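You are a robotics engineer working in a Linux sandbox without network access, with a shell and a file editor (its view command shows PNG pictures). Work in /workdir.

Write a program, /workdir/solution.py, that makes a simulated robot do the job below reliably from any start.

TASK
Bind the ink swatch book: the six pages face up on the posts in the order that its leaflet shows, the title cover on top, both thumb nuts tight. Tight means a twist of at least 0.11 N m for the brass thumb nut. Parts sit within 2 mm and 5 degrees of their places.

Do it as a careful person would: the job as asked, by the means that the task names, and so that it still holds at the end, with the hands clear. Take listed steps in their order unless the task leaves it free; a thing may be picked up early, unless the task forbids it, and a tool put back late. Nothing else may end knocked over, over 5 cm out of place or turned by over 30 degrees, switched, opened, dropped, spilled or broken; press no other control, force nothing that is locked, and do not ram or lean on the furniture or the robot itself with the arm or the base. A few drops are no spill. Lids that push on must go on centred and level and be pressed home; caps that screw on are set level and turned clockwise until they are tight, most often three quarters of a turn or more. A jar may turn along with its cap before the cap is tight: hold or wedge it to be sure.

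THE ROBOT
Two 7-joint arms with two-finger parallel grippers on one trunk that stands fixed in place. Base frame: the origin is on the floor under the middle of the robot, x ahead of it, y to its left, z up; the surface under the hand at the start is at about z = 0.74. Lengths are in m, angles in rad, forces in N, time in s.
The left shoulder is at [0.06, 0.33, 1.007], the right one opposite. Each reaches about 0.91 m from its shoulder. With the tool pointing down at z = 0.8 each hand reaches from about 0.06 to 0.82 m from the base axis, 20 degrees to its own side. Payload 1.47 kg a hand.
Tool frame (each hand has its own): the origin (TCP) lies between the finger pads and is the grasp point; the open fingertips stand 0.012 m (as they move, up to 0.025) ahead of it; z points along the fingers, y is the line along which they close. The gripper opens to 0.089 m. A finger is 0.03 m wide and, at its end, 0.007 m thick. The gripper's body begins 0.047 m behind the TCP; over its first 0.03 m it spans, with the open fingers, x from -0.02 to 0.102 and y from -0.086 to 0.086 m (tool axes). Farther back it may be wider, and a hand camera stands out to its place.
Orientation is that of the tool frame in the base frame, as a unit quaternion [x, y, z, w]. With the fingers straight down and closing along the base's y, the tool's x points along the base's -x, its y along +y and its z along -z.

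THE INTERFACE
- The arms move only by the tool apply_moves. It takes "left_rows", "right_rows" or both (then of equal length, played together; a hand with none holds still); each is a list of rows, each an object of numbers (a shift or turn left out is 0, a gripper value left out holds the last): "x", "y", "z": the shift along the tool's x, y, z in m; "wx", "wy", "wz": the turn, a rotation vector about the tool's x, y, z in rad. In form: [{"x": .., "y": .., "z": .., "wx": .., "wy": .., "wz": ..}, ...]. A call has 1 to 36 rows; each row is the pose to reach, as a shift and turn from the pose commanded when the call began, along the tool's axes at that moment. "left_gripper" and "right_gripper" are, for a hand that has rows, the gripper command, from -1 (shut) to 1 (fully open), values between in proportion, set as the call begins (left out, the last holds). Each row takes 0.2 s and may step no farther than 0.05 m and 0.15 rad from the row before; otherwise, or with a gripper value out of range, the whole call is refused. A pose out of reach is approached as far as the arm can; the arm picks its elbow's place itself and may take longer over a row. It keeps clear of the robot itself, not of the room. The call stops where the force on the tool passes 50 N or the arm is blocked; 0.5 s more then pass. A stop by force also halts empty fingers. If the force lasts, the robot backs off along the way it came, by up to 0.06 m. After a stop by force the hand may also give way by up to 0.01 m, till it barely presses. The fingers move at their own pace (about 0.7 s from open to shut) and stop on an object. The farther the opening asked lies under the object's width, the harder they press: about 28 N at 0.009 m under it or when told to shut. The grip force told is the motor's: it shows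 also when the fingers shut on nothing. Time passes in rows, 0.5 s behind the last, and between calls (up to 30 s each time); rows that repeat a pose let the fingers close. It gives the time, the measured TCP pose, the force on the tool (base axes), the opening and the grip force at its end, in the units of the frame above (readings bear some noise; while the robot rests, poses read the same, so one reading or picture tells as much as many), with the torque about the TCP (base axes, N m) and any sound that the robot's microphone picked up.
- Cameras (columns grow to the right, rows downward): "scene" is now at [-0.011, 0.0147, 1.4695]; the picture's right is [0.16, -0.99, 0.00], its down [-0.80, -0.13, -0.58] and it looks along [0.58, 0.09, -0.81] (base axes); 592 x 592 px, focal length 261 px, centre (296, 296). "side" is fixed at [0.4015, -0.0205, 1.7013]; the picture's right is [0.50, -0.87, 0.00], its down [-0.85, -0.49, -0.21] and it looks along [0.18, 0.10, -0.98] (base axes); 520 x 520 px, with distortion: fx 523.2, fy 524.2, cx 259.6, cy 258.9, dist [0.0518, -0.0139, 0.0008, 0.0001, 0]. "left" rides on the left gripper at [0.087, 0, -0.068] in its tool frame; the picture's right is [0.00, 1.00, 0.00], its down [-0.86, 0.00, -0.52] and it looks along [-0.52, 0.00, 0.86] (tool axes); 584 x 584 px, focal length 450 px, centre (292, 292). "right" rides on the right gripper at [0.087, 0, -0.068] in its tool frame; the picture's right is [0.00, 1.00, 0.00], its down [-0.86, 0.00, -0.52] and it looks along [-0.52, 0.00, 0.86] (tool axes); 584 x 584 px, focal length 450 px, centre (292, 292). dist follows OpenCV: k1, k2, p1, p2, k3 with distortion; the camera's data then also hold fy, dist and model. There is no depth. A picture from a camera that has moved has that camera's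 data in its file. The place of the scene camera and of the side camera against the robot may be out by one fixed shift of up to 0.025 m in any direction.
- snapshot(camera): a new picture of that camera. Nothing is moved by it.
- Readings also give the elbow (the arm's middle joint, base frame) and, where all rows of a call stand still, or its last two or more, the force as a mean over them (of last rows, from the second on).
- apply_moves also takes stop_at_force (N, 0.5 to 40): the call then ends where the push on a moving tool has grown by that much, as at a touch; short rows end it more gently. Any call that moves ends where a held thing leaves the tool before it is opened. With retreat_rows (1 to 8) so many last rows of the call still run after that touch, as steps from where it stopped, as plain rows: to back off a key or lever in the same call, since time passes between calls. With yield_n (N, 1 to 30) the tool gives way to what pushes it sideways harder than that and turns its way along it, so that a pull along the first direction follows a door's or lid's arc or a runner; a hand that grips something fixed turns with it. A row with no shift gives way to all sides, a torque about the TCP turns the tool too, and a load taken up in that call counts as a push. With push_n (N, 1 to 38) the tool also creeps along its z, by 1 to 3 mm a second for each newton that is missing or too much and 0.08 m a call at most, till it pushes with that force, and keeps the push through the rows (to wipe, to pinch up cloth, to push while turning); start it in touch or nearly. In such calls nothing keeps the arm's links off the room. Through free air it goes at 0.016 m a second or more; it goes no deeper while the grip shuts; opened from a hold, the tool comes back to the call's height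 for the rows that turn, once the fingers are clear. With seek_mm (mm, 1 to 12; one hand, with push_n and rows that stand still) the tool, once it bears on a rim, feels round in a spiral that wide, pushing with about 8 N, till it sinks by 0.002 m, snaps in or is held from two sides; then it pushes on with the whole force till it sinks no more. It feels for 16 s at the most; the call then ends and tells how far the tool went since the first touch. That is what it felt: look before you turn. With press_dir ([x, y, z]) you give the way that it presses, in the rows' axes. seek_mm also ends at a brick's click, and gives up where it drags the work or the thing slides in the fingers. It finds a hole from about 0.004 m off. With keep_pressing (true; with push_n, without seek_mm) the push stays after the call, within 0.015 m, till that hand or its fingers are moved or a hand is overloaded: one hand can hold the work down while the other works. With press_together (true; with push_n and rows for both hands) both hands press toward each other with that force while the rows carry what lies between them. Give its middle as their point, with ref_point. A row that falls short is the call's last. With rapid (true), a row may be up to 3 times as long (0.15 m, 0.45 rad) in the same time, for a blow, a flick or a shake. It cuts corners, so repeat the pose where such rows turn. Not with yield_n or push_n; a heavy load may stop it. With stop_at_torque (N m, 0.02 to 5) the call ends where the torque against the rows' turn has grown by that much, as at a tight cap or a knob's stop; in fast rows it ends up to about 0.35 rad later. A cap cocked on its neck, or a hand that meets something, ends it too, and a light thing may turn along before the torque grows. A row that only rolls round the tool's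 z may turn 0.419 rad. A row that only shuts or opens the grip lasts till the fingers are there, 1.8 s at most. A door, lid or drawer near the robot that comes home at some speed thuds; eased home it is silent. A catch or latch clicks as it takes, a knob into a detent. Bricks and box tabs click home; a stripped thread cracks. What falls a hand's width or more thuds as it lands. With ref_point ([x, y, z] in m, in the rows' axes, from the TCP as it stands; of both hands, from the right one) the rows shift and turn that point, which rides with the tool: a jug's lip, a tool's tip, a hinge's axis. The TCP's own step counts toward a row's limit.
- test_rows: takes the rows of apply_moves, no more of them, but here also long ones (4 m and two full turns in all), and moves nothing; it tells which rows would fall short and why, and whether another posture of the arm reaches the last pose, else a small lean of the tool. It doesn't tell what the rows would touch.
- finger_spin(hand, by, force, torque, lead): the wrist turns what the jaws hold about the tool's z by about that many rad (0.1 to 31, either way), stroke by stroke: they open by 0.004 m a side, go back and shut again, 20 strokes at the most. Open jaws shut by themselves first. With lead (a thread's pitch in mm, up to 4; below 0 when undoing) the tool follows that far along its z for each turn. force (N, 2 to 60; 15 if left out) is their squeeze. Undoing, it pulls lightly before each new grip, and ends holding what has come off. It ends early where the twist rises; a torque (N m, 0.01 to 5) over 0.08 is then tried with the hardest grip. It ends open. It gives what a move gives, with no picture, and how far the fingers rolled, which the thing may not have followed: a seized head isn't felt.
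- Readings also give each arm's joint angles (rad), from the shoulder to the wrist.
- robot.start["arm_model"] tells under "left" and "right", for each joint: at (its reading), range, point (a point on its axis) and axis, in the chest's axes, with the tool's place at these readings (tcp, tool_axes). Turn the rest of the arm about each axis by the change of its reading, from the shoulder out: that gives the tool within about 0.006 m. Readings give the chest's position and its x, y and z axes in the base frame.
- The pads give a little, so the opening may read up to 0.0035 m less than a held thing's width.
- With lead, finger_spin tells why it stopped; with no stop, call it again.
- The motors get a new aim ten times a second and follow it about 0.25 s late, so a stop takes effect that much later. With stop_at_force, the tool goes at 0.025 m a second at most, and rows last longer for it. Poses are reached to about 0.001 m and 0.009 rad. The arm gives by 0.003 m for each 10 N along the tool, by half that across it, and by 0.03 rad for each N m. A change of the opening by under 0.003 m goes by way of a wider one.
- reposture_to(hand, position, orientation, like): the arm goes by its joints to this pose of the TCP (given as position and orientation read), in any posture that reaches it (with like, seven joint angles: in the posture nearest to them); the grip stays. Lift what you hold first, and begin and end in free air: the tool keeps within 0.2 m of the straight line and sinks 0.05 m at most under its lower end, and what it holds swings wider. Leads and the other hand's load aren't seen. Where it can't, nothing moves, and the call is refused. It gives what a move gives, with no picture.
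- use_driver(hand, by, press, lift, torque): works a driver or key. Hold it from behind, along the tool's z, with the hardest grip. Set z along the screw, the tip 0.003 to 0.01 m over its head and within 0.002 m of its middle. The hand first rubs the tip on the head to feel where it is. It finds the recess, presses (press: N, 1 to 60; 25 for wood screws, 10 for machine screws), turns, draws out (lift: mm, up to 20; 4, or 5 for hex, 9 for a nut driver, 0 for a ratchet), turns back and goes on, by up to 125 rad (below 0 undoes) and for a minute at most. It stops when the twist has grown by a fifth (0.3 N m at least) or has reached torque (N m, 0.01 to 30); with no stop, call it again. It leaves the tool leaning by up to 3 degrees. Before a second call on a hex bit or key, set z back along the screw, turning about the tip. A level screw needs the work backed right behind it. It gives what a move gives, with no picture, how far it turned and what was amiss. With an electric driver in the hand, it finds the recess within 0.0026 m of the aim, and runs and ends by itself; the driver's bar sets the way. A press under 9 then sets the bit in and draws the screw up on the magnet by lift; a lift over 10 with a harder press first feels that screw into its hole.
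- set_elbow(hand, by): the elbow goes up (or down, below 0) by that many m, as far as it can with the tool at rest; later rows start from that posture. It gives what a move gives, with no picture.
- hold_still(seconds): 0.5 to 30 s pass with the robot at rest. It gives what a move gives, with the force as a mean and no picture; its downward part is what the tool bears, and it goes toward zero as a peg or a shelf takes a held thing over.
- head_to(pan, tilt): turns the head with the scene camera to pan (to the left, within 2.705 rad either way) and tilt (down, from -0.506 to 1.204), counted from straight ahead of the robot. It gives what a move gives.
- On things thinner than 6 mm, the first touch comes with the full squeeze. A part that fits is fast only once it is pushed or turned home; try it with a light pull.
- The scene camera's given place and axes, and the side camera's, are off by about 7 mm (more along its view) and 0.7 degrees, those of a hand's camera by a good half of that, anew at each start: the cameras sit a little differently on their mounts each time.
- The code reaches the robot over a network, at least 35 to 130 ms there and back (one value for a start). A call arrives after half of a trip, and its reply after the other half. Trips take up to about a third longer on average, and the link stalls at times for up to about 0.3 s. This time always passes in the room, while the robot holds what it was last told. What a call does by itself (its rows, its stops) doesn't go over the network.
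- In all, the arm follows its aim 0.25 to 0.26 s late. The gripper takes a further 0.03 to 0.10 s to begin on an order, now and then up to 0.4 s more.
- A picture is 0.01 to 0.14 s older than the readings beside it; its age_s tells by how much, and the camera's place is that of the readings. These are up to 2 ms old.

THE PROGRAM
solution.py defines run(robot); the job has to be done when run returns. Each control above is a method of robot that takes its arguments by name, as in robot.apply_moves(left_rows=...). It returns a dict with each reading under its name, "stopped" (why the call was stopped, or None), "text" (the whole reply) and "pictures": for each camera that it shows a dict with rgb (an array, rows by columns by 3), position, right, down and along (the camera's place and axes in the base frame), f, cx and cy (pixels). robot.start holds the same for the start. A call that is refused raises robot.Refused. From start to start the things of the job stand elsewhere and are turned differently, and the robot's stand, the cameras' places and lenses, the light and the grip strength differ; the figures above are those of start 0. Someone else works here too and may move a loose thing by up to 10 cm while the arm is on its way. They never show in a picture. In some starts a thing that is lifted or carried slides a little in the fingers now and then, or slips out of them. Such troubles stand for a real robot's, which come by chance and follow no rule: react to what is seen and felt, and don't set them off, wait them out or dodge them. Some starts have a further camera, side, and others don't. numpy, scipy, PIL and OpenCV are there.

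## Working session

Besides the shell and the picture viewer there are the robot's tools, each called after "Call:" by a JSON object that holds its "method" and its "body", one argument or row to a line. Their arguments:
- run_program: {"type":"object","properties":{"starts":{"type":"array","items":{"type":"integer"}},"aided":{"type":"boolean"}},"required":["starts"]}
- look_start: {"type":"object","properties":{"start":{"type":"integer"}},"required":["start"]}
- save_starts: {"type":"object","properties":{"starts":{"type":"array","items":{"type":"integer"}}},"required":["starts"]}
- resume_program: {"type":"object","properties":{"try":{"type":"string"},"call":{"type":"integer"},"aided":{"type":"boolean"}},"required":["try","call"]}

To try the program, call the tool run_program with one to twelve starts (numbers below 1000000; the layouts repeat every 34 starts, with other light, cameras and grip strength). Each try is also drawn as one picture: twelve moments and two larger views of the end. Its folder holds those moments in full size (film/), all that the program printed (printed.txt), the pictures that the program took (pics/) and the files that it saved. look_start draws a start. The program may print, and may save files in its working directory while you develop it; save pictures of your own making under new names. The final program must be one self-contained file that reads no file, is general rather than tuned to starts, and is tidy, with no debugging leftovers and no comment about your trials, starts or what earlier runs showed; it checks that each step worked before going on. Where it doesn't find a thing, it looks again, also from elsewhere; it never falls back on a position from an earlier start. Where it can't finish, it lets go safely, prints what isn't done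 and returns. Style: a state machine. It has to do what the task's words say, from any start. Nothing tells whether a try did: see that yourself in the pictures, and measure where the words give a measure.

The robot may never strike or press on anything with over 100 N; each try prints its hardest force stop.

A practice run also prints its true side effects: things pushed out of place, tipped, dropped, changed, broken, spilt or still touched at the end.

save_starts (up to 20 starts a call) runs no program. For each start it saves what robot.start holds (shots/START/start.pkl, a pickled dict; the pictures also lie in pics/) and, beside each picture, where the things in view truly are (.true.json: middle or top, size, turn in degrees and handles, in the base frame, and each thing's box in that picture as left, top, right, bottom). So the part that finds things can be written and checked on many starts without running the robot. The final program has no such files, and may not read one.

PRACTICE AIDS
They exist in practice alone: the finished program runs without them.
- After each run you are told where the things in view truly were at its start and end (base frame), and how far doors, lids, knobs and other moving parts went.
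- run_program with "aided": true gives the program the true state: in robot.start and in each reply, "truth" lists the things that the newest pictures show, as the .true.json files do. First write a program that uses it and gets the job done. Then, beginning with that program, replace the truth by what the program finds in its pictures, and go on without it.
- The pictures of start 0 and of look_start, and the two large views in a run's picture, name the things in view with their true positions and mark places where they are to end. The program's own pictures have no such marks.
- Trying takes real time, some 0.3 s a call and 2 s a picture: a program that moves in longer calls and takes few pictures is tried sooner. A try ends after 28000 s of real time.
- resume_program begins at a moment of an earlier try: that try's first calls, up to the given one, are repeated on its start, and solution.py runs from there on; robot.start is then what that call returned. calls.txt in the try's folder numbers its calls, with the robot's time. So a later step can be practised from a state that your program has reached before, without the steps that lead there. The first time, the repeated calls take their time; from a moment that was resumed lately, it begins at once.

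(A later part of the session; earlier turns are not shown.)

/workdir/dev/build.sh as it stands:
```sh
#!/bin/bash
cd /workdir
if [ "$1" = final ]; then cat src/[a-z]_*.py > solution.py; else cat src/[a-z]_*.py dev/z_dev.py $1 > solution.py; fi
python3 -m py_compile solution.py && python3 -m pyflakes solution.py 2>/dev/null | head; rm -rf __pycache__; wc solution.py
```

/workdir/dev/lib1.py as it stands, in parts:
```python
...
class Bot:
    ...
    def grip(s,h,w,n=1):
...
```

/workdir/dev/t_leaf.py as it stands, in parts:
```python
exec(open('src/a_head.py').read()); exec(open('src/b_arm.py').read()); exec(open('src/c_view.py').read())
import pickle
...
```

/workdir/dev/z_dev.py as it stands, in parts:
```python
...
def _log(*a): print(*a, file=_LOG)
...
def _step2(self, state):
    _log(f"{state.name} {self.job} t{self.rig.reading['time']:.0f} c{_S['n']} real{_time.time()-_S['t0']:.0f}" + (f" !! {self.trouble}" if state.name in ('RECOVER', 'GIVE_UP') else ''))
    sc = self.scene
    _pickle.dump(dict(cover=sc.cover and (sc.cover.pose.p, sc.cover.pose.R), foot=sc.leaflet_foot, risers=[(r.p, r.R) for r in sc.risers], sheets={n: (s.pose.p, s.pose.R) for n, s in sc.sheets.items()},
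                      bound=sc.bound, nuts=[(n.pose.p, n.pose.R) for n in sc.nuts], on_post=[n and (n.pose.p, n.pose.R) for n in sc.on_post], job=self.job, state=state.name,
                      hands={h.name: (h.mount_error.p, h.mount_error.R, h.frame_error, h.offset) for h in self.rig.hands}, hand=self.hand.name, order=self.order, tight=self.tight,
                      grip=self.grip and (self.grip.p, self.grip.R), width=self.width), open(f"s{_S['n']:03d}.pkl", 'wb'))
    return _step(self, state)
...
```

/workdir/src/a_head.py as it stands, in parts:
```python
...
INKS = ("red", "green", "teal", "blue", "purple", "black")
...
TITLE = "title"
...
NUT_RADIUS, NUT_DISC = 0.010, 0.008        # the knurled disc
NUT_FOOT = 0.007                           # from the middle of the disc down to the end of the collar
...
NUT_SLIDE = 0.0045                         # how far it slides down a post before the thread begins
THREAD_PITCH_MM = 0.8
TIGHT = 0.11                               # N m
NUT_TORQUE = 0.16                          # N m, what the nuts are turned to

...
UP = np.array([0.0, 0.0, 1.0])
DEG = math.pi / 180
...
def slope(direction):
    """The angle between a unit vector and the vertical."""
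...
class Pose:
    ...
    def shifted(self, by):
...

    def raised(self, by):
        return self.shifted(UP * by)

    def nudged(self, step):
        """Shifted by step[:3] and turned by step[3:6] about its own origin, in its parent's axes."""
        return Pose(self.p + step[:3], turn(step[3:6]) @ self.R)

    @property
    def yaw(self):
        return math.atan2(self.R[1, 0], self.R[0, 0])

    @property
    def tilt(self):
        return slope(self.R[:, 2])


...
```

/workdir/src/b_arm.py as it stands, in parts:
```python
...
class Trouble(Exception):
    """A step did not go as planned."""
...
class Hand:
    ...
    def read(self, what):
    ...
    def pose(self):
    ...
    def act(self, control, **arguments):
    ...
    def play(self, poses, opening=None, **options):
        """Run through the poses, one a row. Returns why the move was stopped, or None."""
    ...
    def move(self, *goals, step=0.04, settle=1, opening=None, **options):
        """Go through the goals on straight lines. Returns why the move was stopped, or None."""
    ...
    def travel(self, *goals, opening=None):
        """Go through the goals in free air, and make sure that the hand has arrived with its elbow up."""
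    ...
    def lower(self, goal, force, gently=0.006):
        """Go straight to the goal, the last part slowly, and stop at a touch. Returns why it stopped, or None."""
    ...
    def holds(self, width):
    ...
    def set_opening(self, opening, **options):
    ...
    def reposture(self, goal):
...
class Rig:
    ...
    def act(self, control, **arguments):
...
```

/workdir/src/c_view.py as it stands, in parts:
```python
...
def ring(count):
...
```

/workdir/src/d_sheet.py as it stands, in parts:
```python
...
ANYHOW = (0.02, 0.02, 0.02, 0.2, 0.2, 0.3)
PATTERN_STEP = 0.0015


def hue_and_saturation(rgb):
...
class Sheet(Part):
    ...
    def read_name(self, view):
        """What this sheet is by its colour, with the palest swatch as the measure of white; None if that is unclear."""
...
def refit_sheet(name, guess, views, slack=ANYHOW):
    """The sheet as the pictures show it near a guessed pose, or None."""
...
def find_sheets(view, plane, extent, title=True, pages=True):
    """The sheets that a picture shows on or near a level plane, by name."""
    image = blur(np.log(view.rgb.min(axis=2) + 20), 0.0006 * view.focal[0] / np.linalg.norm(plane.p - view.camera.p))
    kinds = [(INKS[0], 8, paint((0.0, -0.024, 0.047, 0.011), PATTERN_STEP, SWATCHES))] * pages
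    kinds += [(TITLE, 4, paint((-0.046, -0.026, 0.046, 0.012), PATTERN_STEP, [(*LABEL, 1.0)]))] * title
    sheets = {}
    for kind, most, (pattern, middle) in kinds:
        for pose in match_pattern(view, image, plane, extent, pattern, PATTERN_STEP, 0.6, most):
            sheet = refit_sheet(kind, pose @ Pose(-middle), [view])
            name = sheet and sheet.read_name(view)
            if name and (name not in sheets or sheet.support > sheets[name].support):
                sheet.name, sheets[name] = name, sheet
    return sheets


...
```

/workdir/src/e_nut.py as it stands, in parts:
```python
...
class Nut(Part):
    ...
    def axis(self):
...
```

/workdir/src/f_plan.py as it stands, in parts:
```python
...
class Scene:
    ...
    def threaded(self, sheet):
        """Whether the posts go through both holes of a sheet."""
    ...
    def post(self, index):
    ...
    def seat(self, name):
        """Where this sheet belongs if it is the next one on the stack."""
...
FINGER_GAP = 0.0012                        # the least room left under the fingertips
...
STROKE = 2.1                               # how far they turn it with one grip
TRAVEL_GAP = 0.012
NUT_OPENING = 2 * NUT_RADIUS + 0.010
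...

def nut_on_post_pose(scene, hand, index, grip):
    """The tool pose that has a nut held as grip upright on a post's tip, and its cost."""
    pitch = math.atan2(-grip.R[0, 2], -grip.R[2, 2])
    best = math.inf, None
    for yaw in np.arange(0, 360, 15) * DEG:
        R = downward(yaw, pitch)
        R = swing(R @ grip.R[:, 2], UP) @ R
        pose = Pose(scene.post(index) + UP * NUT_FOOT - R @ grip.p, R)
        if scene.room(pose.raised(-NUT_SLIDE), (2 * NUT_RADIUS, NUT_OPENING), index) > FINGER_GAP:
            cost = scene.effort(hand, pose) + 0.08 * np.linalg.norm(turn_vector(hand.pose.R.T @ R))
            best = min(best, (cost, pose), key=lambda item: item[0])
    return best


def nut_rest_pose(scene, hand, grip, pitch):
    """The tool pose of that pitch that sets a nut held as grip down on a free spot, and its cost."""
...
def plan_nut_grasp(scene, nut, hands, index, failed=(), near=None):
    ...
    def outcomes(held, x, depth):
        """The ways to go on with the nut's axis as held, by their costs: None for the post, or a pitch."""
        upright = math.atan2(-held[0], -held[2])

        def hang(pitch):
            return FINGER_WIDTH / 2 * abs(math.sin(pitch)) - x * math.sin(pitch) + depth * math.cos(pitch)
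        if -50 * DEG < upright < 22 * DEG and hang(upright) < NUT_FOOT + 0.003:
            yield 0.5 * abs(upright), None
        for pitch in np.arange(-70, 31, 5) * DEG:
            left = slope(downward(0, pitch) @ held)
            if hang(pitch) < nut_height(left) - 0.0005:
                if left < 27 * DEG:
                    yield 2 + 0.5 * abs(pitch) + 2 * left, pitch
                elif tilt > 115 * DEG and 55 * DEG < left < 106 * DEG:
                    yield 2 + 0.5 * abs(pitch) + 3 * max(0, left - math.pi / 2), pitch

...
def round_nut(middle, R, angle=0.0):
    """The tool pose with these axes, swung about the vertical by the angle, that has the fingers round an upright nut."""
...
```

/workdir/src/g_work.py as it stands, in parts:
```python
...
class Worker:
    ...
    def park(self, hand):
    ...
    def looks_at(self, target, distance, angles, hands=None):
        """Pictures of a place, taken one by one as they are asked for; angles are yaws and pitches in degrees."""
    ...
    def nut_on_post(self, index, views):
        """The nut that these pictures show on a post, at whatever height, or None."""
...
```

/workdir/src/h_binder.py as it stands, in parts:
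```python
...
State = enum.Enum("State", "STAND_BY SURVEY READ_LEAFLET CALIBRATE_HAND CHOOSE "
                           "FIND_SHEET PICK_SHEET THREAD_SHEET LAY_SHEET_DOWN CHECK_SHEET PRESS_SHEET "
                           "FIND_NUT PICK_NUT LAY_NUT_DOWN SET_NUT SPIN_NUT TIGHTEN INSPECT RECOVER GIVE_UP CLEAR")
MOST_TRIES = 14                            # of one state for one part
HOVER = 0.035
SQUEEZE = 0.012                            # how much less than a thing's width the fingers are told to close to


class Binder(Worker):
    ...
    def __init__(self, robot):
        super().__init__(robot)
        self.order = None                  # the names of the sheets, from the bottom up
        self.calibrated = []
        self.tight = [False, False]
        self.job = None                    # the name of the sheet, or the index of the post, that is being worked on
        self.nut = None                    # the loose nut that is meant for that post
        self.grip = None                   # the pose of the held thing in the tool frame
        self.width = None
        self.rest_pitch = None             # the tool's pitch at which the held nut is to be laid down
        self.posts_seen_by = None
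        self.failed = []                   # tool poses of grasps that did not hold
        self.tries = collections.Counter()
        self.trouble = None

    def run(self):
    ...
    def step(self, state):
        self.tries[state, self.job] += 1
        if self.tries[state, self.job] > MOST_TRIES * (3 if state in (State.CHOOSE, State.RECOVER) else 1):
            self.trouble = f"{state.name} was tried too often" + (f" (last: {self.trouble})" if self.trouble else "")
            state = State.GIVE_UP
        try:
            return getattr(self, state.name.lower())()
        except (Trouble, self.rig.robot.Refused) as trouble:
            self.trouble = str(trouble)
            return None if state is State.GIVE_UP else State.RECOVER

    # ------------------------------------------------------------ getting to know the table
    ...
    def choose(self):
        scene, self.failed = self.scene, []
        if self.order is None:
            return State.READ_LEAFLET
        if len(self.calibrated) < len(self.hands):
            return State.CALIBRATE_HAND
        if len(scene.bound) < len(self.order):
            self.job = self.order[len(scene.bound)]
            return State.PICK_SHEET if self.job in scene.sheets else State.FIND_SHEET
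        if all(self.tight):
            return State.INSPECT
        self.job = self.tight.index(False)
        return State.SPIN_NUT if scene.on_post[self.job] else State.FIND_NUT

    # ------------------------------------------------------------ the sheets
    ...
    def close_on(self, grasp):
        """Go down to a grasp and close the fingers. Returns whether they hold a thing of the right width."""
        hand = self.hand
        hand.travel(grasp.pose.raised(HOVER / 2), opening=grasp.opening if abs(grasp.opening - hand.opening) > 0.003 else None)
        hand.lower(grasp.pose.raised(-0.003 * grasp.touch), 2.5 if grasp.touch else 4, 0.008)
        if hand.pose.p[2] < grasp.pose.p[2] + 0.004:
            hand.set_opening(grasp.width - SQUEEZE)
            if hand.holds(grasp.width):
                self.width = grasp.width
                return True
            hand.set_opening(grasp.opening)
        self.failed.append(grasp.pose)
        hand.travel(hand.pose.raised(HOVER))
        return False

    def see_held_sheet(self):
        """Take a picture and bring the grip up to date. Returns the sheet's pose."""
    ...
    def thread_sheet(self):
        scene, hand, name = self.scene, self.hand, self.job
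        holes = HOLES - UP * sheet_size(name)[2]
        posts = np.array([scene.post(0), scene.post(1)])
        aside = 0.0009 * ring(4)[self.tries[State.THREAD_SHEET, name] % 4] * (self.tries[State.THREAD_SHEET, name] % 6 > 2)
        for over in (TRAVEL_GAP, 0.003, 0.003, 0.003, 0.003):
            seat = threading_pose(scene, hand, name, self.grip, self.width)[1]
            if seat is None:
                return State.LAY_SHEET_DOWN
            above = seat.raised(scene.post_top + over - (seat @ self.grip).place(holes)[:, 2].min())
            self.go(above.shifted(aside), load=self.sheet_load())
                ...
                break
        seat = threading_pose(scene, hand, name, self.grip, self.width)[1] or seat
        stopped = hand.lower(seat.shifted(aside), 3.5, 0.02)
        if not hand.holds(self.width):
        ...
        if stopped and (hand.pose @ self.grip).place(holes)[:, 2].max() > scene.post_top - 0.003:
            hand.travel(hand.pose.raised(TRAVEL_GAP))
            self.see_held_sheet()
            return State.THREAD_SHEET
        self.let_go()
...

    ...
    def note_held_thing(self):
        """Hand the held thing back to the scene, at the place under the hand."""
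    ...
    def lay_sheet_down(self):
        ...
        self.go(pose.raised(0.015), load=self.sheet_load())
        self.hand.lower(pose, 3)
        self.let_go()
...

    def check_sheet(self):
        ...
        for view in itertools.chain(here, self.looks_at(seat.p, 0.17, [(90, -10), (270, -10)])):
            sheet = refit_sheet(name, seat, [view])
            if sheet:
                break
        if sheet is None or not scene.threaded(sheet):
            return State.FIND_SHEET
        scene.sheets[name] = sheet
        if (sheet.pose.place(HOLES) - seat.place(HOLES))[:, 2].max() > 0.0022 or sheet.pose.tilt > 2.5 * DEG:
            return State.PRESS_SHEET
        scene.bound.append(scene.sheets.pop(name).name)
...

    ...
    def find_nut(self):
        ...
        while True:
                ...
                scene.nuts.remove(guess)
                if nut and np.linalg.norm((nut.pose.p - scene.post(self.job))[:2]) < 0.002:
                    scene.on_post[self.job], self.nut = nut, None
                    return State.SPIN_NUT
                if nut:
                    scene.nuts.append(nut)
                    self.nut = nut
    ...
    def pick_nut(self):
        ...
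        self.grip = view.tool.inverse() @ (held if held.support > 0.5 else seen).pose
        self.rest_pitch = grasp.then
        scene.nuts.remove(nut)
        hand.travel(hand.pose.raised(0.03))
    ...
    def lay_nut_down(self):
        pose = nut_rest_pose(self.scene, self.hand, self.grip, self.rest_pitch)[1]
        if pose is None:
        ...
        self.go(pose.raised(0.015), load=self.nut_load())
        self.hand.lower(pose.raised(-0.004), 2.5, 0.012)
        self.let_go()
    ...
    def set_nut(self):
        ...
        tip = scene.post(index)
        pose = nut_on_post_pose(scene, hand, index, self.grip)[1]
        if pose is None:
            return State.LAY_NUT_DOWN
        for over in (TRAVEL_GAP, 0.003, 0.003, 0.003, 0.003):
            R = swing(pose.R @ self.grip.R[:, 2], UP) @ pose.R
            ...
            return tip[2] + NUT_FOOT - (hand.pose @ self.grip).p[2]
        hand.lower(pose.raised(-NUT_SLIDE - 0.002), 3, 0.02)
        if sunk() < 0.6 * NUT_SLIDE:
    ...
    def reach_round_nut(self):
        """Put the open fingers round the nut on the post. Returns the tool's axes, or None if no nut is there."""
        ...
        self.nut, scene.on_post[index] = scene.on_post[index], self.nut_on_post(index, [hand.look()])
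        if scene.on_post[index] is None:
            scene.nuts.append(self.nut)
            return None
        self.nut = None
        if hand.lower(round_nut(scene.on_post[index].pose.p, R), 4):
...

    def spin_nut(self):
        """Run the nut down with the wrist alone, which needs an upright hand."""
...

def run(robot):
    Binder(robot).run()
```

```bash
cd /workdir && python3 dev/mont.py dev/m1.png 3 520 start0/pics/000_side.png runs/015_start39/v001.png runs/015_start39/v002.png runs/015_start57/v001.png runs/015_start7/v001.png runs/015_start7/v002.png; grep -n "!!" -B6 runs/015_start39/log.txt | cut -c1-200 | head -70
```

```text
41-    c21 LOOK v10 l [600.3 -75.8 851.8] y180 p-5 r0
42-      find_cover 0.2s: [599.4 -80.5 756.2] yaw-90.0 tilt0.0 s0.95
43-      measure_cover: [599.4 -80.3 755.9] yaw-90.0 tilt0.0 s0.90 T[600. -80. 767.] yaw-90.0 tilt0
44-    c22 t46 apply_ l n7 [660.2 -77.6 827.2] y153 p-1 r-1 o0.0 g22 F[ 0.4 -0.4  0.4] el[ 30.2  16.6 104.4] q[0.6 1.3 0.2 0.2] gripper=-1.0 
45-    c23 t47 apply_ l n3 [660.5 -76.9 821.7] y152 p-1 r-1 o0.0 g22 F[ 0.2  0.  -0.2] el[ 30.6  16.3 103.9] q[0.6 1.3 0.2 0.2]  
46-    c24 t48 apply_ l n2 [659.6 -76.4 818.8] y152 p-1 r-1 o0.0 g22 F[ 0.2 -0.3  0.4] el[ 30.2  16.9 105.1] q[0.6 1.2 0.1 0.1]  
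47:RECOVER None t48 c24 real60 !! the arm does not get to its place
--
227-    c123 t185 apply_ l n2 [588.9 119.9 808.7] y-178 p-0 r0 o52.0 g26 F[ 0.3 -0.2 -1.2] el[ 23.6  25.2 123.6] q[ 0.4  0.5 -0.1  0.4]  
228-    c124 LOOK v44 l [588.6 119.6 808.4] y-178 p-0 r0
229-      refit_sheet 0.0s: green [589.6 120.  795.2] yaw-177.8 tilt0.3 s0.96/0.81 T[590. 120. 792.] yaw-178.0 tilt0
230-      see_held_sheet: grip [ 0.9 -0.4 13.2]
231-THREAD_SHEET green t185 c124 real235
232-    c125 t188 apply_ l n15 [595.8 -37.4 817.7] y-110 p0 r0 o39.6 g0 F[-0.8 -0.7  0.6] el[ 24.2  17.3 117.9] q[ 0.8  0.8 -0.2  1.7]  STOP stopped in row 12 (left hand): the held thing left the tool
233:RECOVER green t188 c125 real238 !! stopped in row 12 (left hand): the held thing left the tool; the commanded pose is now the measured one
--
248-    c134 t204 apply_ l n2 [605.5  -7.7 815.3] y62 p-24 r-2 o51.8 g27 F[0.2 0.3 0.1] el[ 30.2  29.4 117.5] q[ 0.   0.8  0.5 -1.7]  
249-    c135 LOOK v47 l [605.8  -7.4 815.4] y62 p-24 r-3
250-      refit_sheet 0.0s: green [598.8 -22.5 798.6] yaw-119.3 tilt4.2 s0.96/0.84 T[599. -22. 795.] yaw-119.0 tilt4
251-      see_held_sheet: grip [ 8.3 -0.2 22.1]
252-THREAD_SHEET green t204 c135 real259
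253-    c136 t206 apply_ l n8 [598.6 -65.  815.1] y91 p-20 r0 o39.9 g0 F[ 0.7  0.8 -0.2] el[ 28.6  25.  118.6] q[ 0.3  0.8  0.4 -1.1]  STOP stopped in row 8 (left hand): the held thing left the tool; 
254:RECOVER green t206 c136 real263 !! stopped in row 8 (left hand): the held thing left the tool; the commanded pose is now the measured one
--
304-    c170 t299 apply_ l n5 [ 608.3  300.9 1092. ] y-180 p-8 r0 o88.7 g0 F[ 0.4  0.  -0.6] el[ 15.2  31.1 129.1] q[ 0.4  0.1 -0.3  0. ] gripper=1.0 
305-    c171 LOOK v59 l [ 608.3  301.3 1092. ] y-180 p-8 r0
306-      find_sheets 1.1s: 
307-    c172 t302 apply_ l n5 [ 668.9  298.6 1105.2] y180 p-33 r-0 o88.7 g0 F[-1.   0.9  0.7] el[ 12.1  32.1 129.7] q[ 0.4  0.  -0.3  0.1] gripper=1.0 
308-    c173 LOOK v60 l [ 669.1  298.4 1105.2] y180 p-33 r-0
309-      find_sheets 1.9s: 
310:RECOVER green t302 c173 real390 !! the green sheet is not to be seen
--
345-    c198 t356 apply_ l n5 [ 609.   298.8 1093.9] y180 p-8 r-0 o88.7 g0 F[-0.1 -0.2 -0.1] el[ 15.3  33.  128.9] q[-0.   0.1  0.1  0.1] gripper=1.0 
346-    c199 LOOK v70 l [ 608.6  299.  1093.7] y180 p-8 r-0
347-      find_sheets 0.8s: 
348-    c200 t358 apply_ l n5 [ 668.1  302.1 1103.3] y180 p-33 r0 o88.7 g0 F[-0.8 -0.9  0.2] el[ 12.2  32.6 129.5] q[-0.   0.   0.1  0.1] gripper=1.0 
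349-    c201 LOOK v71 l [ 668.5  302.1 1103.3] y180 p-33 r0
350-      find_sheets 1.0s: 
351:RECOVER green t358 c201 real451 !! the green sheet is not to be seen
--
423-THREAD_SHEET red t416 c240 real518
424-    c241 t417 apply_ r n2 [599.4 -81.2 811.8] y90 p-1 r1 o52.1 g27 F[ 0.6  0.2 -0.3] el[ 24.3 -22.3 121.7] q[ 0.6  0.6 -0.2  1.9]  
425-    c242 LOOK v87 r [599.7 -81.4 811.9] y90 p-1 r1
426-      refit_sheet 0.0s: red [599.4 -81.  797.2] yaw-89.8 tilt0.1 s0.97/0.82 T[600. -80. 794.] yaw-90.0 tilt0
427-      see_held_sheet: grip [-0.5 -0.  14.7]
428-    c243 t419 apply_ r n2 [602.3 -82.4 805.2] y90 p-0 r1 o39.7 g0 F[-1.3  0.3 -0.9] el[ 24.6 -21.9 121.4] q[ 0.6  0.6 -0.2  1.9]  STOP stopped in row 2 (right hand): the held thing left the tool; 
429:RECOVER red t419 c243 real522 !! stopped in row 2 (right hand): the held thing left the tool; the commanded pose is now the measured one
```

View /workdir/dev/m1.png

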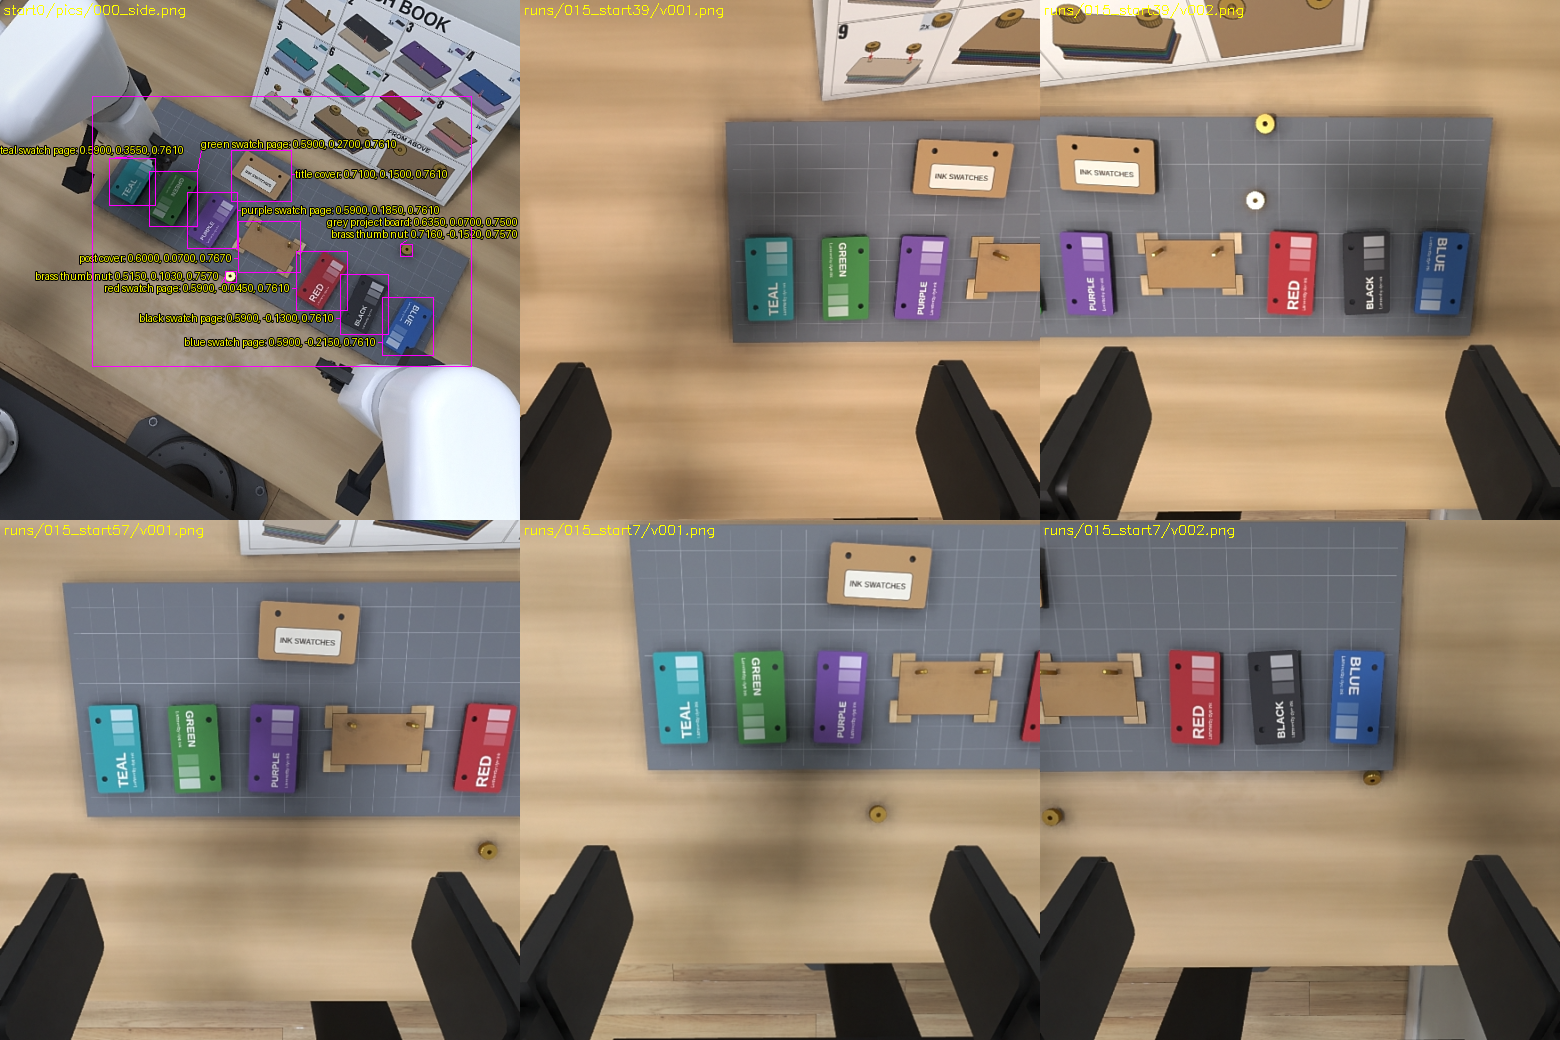

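```bash
cd /workdir && cp -r src /tmp/src_before && python3 - <<'EOF'
import re
def sub(path, old, new, count=1):
    s = open(path).read()
    assert s.count(old) >= 1, (path, old)
    open(path, 'w').write(s.replace(old, new) if count == 0 else s.replace(old, new, count))
H='src/h_binder.py'
sub(H, """        self.tight = [False, False]
""", """        self.seated = [False, False]       # for each post, whether its nut has been run down
        self.tight = [False, False]
""")
sub(H, """            self.trouble = str(trouble)
""", """            self.trouble = trouble
""")
sub(H, """        if all(self.tight):
            return State.INSPECT
        self.job = self.tight.index(False)
        return State.SPIN_NUT if scene.on_post[self.job] else State.FIND_NUT
""", """        if not all(self.seated):
            self.job = self.seated.index(False)
            return State.SPIN_NUT if scene.on_post[self.job] else State.FIND_NUT
        if not all(self.tight):
            self.job = self.tight.index(False)
            return State.TIGHTEN
        return State.INSPECT
""")
sub(H, "2.5 if grasp.touch else 4, 0.008)", "TOUCH, 0.008)")
sub(H, "HOVER = 0.035\n", "HOVER = 0.035\nTOUCH = 3.5                                # N, the push at which a careful move ends\n")
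sub(H, """        aside = 0.0009 * ring(4)[self.tries[State.THREAD_SHEET, name] % 4] * (self.tries[State.THREAD_SHEET, name] % 6 > 2)
""", """        aside = THREADING_ASIDE[self.misses % len(THREADING_ASIDE)]
""")
sub(H, "SQUEEZE = 0.012 ", "THREADING_ASIDE = np.vstack([np.zeros((3, 3)), 0.0009 * ring(4), 0.0017 * ring(4)])     # where to aim after misses\nSQUEEZE = 0.012 ")
sub(H, "hand.lower(seat.shifted(aside), 3.5, 0.02)", "hand.lower(seat.shifted(aside), TOUCH, 0.02)")
sub(H, """            hand.travel(hand.pose.raised(TRAVEL_GAP))
            self.see_held_sheet()
""", """            self.misses += 1
            hand.travel(hand.pose.raised(TRAVEL_GAP))
            self.see_held_sheet()
""")
sub(H, "        self.failed = []                   # tool poses of grasps that did not hold\n", "        self.failed = []                   # tool poses of grasps that did not hold\n        self.misses = 0                    # how often the sheet has met the posts' tips\n")
sub(H, "scene, self.failed = self.scene, []", "scene, self.failed, self.misses = self.scene, [], 0")
sub(H, "self.hand.lower(pose, 3)", "self.hand.lower(pose, TOUCH)")
sub(H, """            sheet = refit_sheet(name, seat, [view])
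            if sheet:
                break
        if sheet is None or not scene.threaded(sheet):
            return State.FIND_SHEET
""", """            sheet = refit_sheet(name, seat, [view])
            if sheet and sheet.support > CLEARLY_SEEN and sheet.read_name(view) in (name, None):
                break
        else:
            return State.FIND_SHEET
        if not scene.threaded(sheet):
            return State.FIND_SHEET
""")
sub(H, """                if nut and np.linalg.norm((nut.pose.p - scene.post(self.job))[:2]) < 0.002:
                    scene.on_post[self.job], self.nut = nut, None
                    return State.SPIN_NUT
                if nut:
""", """                post = nut and scene.post_under(nut)
                if post is not None:
                    scene.on_post[post], self.nut = scene.on_post[post] or nut, None
                    return State.CHOOSE
                if nut:
""")
sub(H, "self.hand.lower(pose.raised(-0.004), 2.5, 0.012)", "self.hand.lower(pose.raised(-0.003), TOUCH, 0.012)")
sub(H, "hand.lower(pose.raised(-NUT_SLIDE - 0.002), 3, 0.02)", "hand.lower(pose.raised(-NUT_SLIDE - 0.002), TOUCH, 0.02)")
sub(H, """        pose = nut_on_post_pose(scene, hand, index, self.grip)[1]
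        if pose is None:
            return State.LAY_NUT_DOWN
""", """        pose = nut_on_post_pose(scene, hand, index, self.grip, -0.2 * NUT_SLIDE)[1]
        if pose is None:
            self.rest_pitch = np.clip(upright_pitch(self.grip.R[:, 2]), -60 * DEG, 20 * DEG)
            return State.LAY_NUT_DOWN
""")
s = open(H).read()
a = s.index("    def spin_nut(self):")
b = s.index("def run(robot):")
s = s[:a] + '''    def turn_by_strokes(self, R, strokes):
        """Turn the nut with the whole arm, pressing lightly. Returns why the turning was stopped, or None."""
        hand, middle = self.hand, self.scene.on_post[self.job].pose.p

        def arc(start, end):
            return [round_nut(middle, R, angle) for angle in np.linspace(start, end, math.ceil(abs(end - start) / 0.13) + 1)[1:]]
        for stroke in range(strokes):
            if hand.play(arc(-STROKE / 2 if stroke else 0, STROKE / 2)):
                raise Trouble("the fingers don't get round a nut")
            hand.set_opening(2 * NUT_RADIUS - SQUEEZE)
            if not hand.holds(2 * NUT_RADIUS):
                raise Trouble("the fingers don't hold the nut")
            stopped = hand.play(arc(STROKE / 2, -STROKE / 2), stop_at_torque=NUT_TORQUE, push_n=3, press_dir=(-hand.pose.R[2]).tolist())
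            hand.set_opening(NUT_OPENING)
            if stopped:
                return stopped
            middle = middle - UP * STROKE / (2 * math.pi) * THREAD_PITCH_MM / 1000
        return None

    def spin_nut(self):
        """Run the nut down: with the wrist alone if the hand can stand upright over it."""
        R, hand = self.reach_round_nut(), self.hand
        if R is None:
            return State.FIND_NUT
        if slope(-R[:, 2]) < DEG:
            stopped = hand.act("finger_spin", hand=hand.name, by=31.0, force=15, torque=NUT_TORQUE, lead=THREAD_PITCH_MM)["stopped"]
        else:
            stopped = self.turn_by_strokes(R, 6)
        self.seated[self.job] = "torque" in (stopped or "")
        hand.travel(hand.pose.raised(0.02))
        return State.CHOOSE

    def tighten(self):
        """With both nuts run down, turn this one till the twist at the wrist says that it is tight."""
        R, hand = self.reach_round_nut(), self.hand
        if R is None:
            return State.FIND_NUT
        self.tight[self.job] = "torque" in (self.turn_by_strokes(R, 6) or "")
        hand.travel(hand.pose.raised(0.02))
        return State.CHOOSE

    # ------------------------------------------------------------ the end
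    def inspect(self):
        """Make sure that both nuts sit right down on the title cover."""
        scene = self.scene
        top = scene.cover.pose.raised(scene.stack).p
        views = list(self.looks_at(top, 0.19, [(90, 0), (180, 0), (270, 0)]))
        for index in (0, 1):
            nut = self.nut_on_post(index, views)
            if nut is None or nut.pose.p[2] > top[2] + NUT_FOOT + 0.002:
                self.seated[index] = self.tight[index] = False
        return State.CLEAR if all(self.tight) else State.CHOOSE

    def recover(self):
        """Get the hand free, and go on from what it still holds."""
        hand = self.hand
        if self.grip is not None and not hand.holds(self.width):
            self.note_held_thing()
        if self.grip is None and hand.read("grip_force") > 5:
            hand.set_opening(hand.opening + SQUEEZE)
        height = hand.parking.p[2] - hand.pose.p[2]
        if height > 0:
            hand.move(hand.pose.raised(height if isinstance(self.trouble, Stuck) else min(height, 0.03)))
        if isinstance(self.trouble, Stuck):
            hand.reposture(hand.parking)
        if self.scene.cover is None:
            return State.STAND_BY
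        if self.grip is not None:
            return State.THREAD_SHEET if self.job in self.order else State.SET_NUT if self.rest_pitch is None else State.LAY_NUT_DOWN
        if self.order and self.job in self.order[len(self.scene.bound):]:
            return State.FIND_SHEET
        return State.CHOOSE

    def give_up(self):
        sheets = [name for name in self.order or (*INKS, TITLE) if name not in self.scene.bound]
        print(f"Not done ({self.trouble}). Sheets not bound: {', '.join(sheets) or 'none'}. Nuts not tight: {self.tight.count(False)}.")
        if self.grip is not None and self.job in self.order:
            self.lay_sheet_down()
        elif self.grip is not None:
            self.lay_nut_down()
        self.clear()

    def clear(self):
        for hand in self.hands:
            self.park(hand)


''' + s[b:]
open(H, 'w').write(s)
sub(H, """        if scene.on_post[index] is None:
            scene.nuts.append(self.nut)
""", """        if scene.on_post[index] is None:
            self.seated[index] = False
            scene.nuts.append(self.nut)
""")
sub(H, "        self.rest_pitch = grasp.then\n", "        self.rest_pitch = grasp.then\n")
sub(H, "pose = nut_rest_pose(self.scene, self.hand, self.grip, self.rest_pitch)[1]", "pose = nut_rest_pose(self.scene, self.hand, self.grip, self.rest_pitch or 0.0)[1]")
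F='src/f_plan.py'
sub(F, '''    @property
    def stack(self):''', '''    def post_under(self, nut):
        """The index of the post that a nut sits on, or None."""
        return next((index for index in (0, 1) if np.linalg.norm((nut.pose.p - self.post(index))[:2]) < 0.006
                     and (self.on_post[index] or slope(nut.axis) < 12 * DEG)), None)

    @property
    def stack(self):''')
sub(F, '''def nut_on_post_pose(scene, hand, index, grip):
    """The tool pose that has a nut held as grip upright on a post's tip, and its cost."""
    pitch = math.atan2(-grip.R[0, 2], -grip.R[2, 2])
''', '''def upright_pitch(axis):
    """The tool's pitch at which this axis, given in the tool frame, points up."""
    return math.atan2(-axis[0], -axis[2])


def nut_on_post_pose(scene, hand, index, grip, room=FINGER_GAP):
    """The tool pose that has a nut held as grip upright on a post's tip, and its cost."""
    pitch = upright_pitch(grip.R[:, 2])
''')
sub(F, "(2 * NUT_RADIUS, NUT_OPENING), index) > FINGER_GAP:", "(2 * NUT_RADIUS, NUT_OPENING), index) > room:")
sub(F, "upright = math.atan2(-held[0], -held[2])", "upright = upright_pitch(held)")
D='src/d_sheet.py'
sub(D, "PATTERN_STEP = 0.0015\n", "PATTERN_STEP = 0.0015\nCLEARLY_SEEN = 0.74                        # the share of a sheet's edges that must be found to be sure of it\n")
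sub(D, "name = sheet and sheet.read_name(view)", "name = sheet and sheet.support > CLEARLY_SEEN and sheet.read_name(view)")
sub('src/a_head.py', "TIGHT = 0.11                               # N m\nNUT_TORQUE = 0.16                          # N m, what the nuts are turned to", "NUT_TORQUE = 0.16                          # N m, safely over the 0.11 that counts as tight")
EOF
sed -i "s/order=self.order, tight=self.tight,/order=self.order, tight=self.tight, seated=self.seated,/" dev/z_dev.py
dev/build.sh
python3 - <<'EOF'
import glob,re
import numpy as np
# support distributions
fs=[];ck=[]
for f in glob.glob('/workdir/runs/01[35]*/log.txt'):
    st=None
    for l in open(f):
        if re.match('[A-Z]',l): st=l.split()[0]
        if 'find_sheets' in l: fs+= [(float(x),st,f[14:25]) for x in re.findall(r' s(\d\.\d\d)',l)]
        if 'refit_sheet' in l and st=='CHECK_SHEET': ck+=[(float(x),f[14:25],l.split()[2]) for x in re.findall(r' s(\d\.\d\d)',l)]
print(len(fs),np.histogram([x[0] for x in fs],bins=[.6,.65,.7,.74,.78,.82,.9,1.01])[0])
print([x for x in sorted(fs) if x[1]!='CALIBRATE_HAND'][:25])
print(len(ck),sorted(ck)[:12])
EOF
```

```text
  2028  11796 101462 solution.py
826 [  2   7   0   3  16 134 664]
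[(0.65, 'FIND_SHEET', '015_start39'), (0.67, 'FIND_SHEET', '015_start39'), (0.67, 'FIND_SHEET', '015_start39'), (0.67, 'FIND_SHEET', '015_start39'), (0.68, 'FIND_SHEET', '015_start39'), (0.74, 'FIND_SHEET', '015_start39'), (0.78, 'FIND_SHEET', '015_start39'), (0.8, 'FIND_SHEET', '015_start39'), (0.8, 'FIND_SHEET', '015_start39'), (0.84, 'FIND_SHEET', '015_start39'), (0.84, 'SURVEY', '013_start3/'), (0.85, 'FIND_SHEET', '015_start57'), (0.85, 'SURVEY', '015_start37'), (0.86, 'SURVEY', '013_start26'), (0.86, 'SURVEY', '013_start3/'), (0.87, 'FIND_SHEET', '015_start39'), (0.87, 'FIND_SHEET', '015_start39'), (0.87, 'FIND_SHEET', '015_start39'), (0.88, 'SURVEY', '015_start60'), (0.9, 'FIND_SHEET', '013_start14'), (0.9, 'SURVEY', '013_start12'), (0.92, 'SURVEY', '013_start21'), (0.92, 'SURVEY', '015_start48'), (0.92, 'SURVEY', '015_start48'), (0.93, 'SURVEY', '013_start21')]
170 [(0.71, '015_start39', 'green'), (0.8, '015_start41', 'purple'), (0.8, '015_start51', 'title'), (0.82, '013_start17', 'purple'), (0.83, '013_start1/', 'title'), (0.83, '015_start37', 'blue'), (0.84, '013_start12', 'blue'), (0.84, '013_start3/', 'purple'), (0.85, '013_start12', 'purple'), (0.85, '013_start30', 'purple'), (0.85, '015_start60', 'green'), (0.85, '015_start64', 'purple')]
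```

```bash
cd /workdir && python3 - <<'EOF'
def sub(path, old, new):
    s = open(path).read()
    assert s.count(old) == 1, (path, old, s.count(old))
    open(path, 'w').write(s.replace(old, new))
H='src/h_binder.py'
sub(H, """        except (Trouble, self.rig.robot.Refused) as trouble:
            self.trouble = trouble
            return None if state is State.GIVE_UP else State.RECOVER
""", """        except Exception as trouble:       # a Trouble, a refused call or a failed fit: the hand is made safe alike
            self.trouble = trouble
            return {State.GIVE_UP: State.CLEAR, State.CLEAR: None}.get(state, State.RECOVER)
""")
sub(H, """        if self.grip is not None and self.job in self.order:
            self.lay_sheet_down()
        elif self.grip is not None:
            self.lay_nut_down()
        self.clear()

    def clear(self):
        for hand in self.hands:
""", """        if self.grip is not None and self.job in self.order:
            self.lay_sheet_down()
        elif self.grip is not None:
            self.lay_nut_down()
        return State.CLEAR

    def clear(self):
        if self.hand.read("grip_force") > 5:
            self.hand.set_opening(self.hand.opening + SQUEEZE)
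        for hand in self.hands:
""")
sub('dev/z_dev.py', """    sc = self.scene
""", """    sc = self.scene
    if state.name == 'RECOVER' and isinstance(self.trouble, Exception) and not isinstance(self.trouble, Trouble): _log('  BUG Error ' + ''.join(_tb.format_exception(self.trouble))[-900:])
""")
EOF
dev/build.sh
```

```text
  2031  11834 101843 solution.py
```

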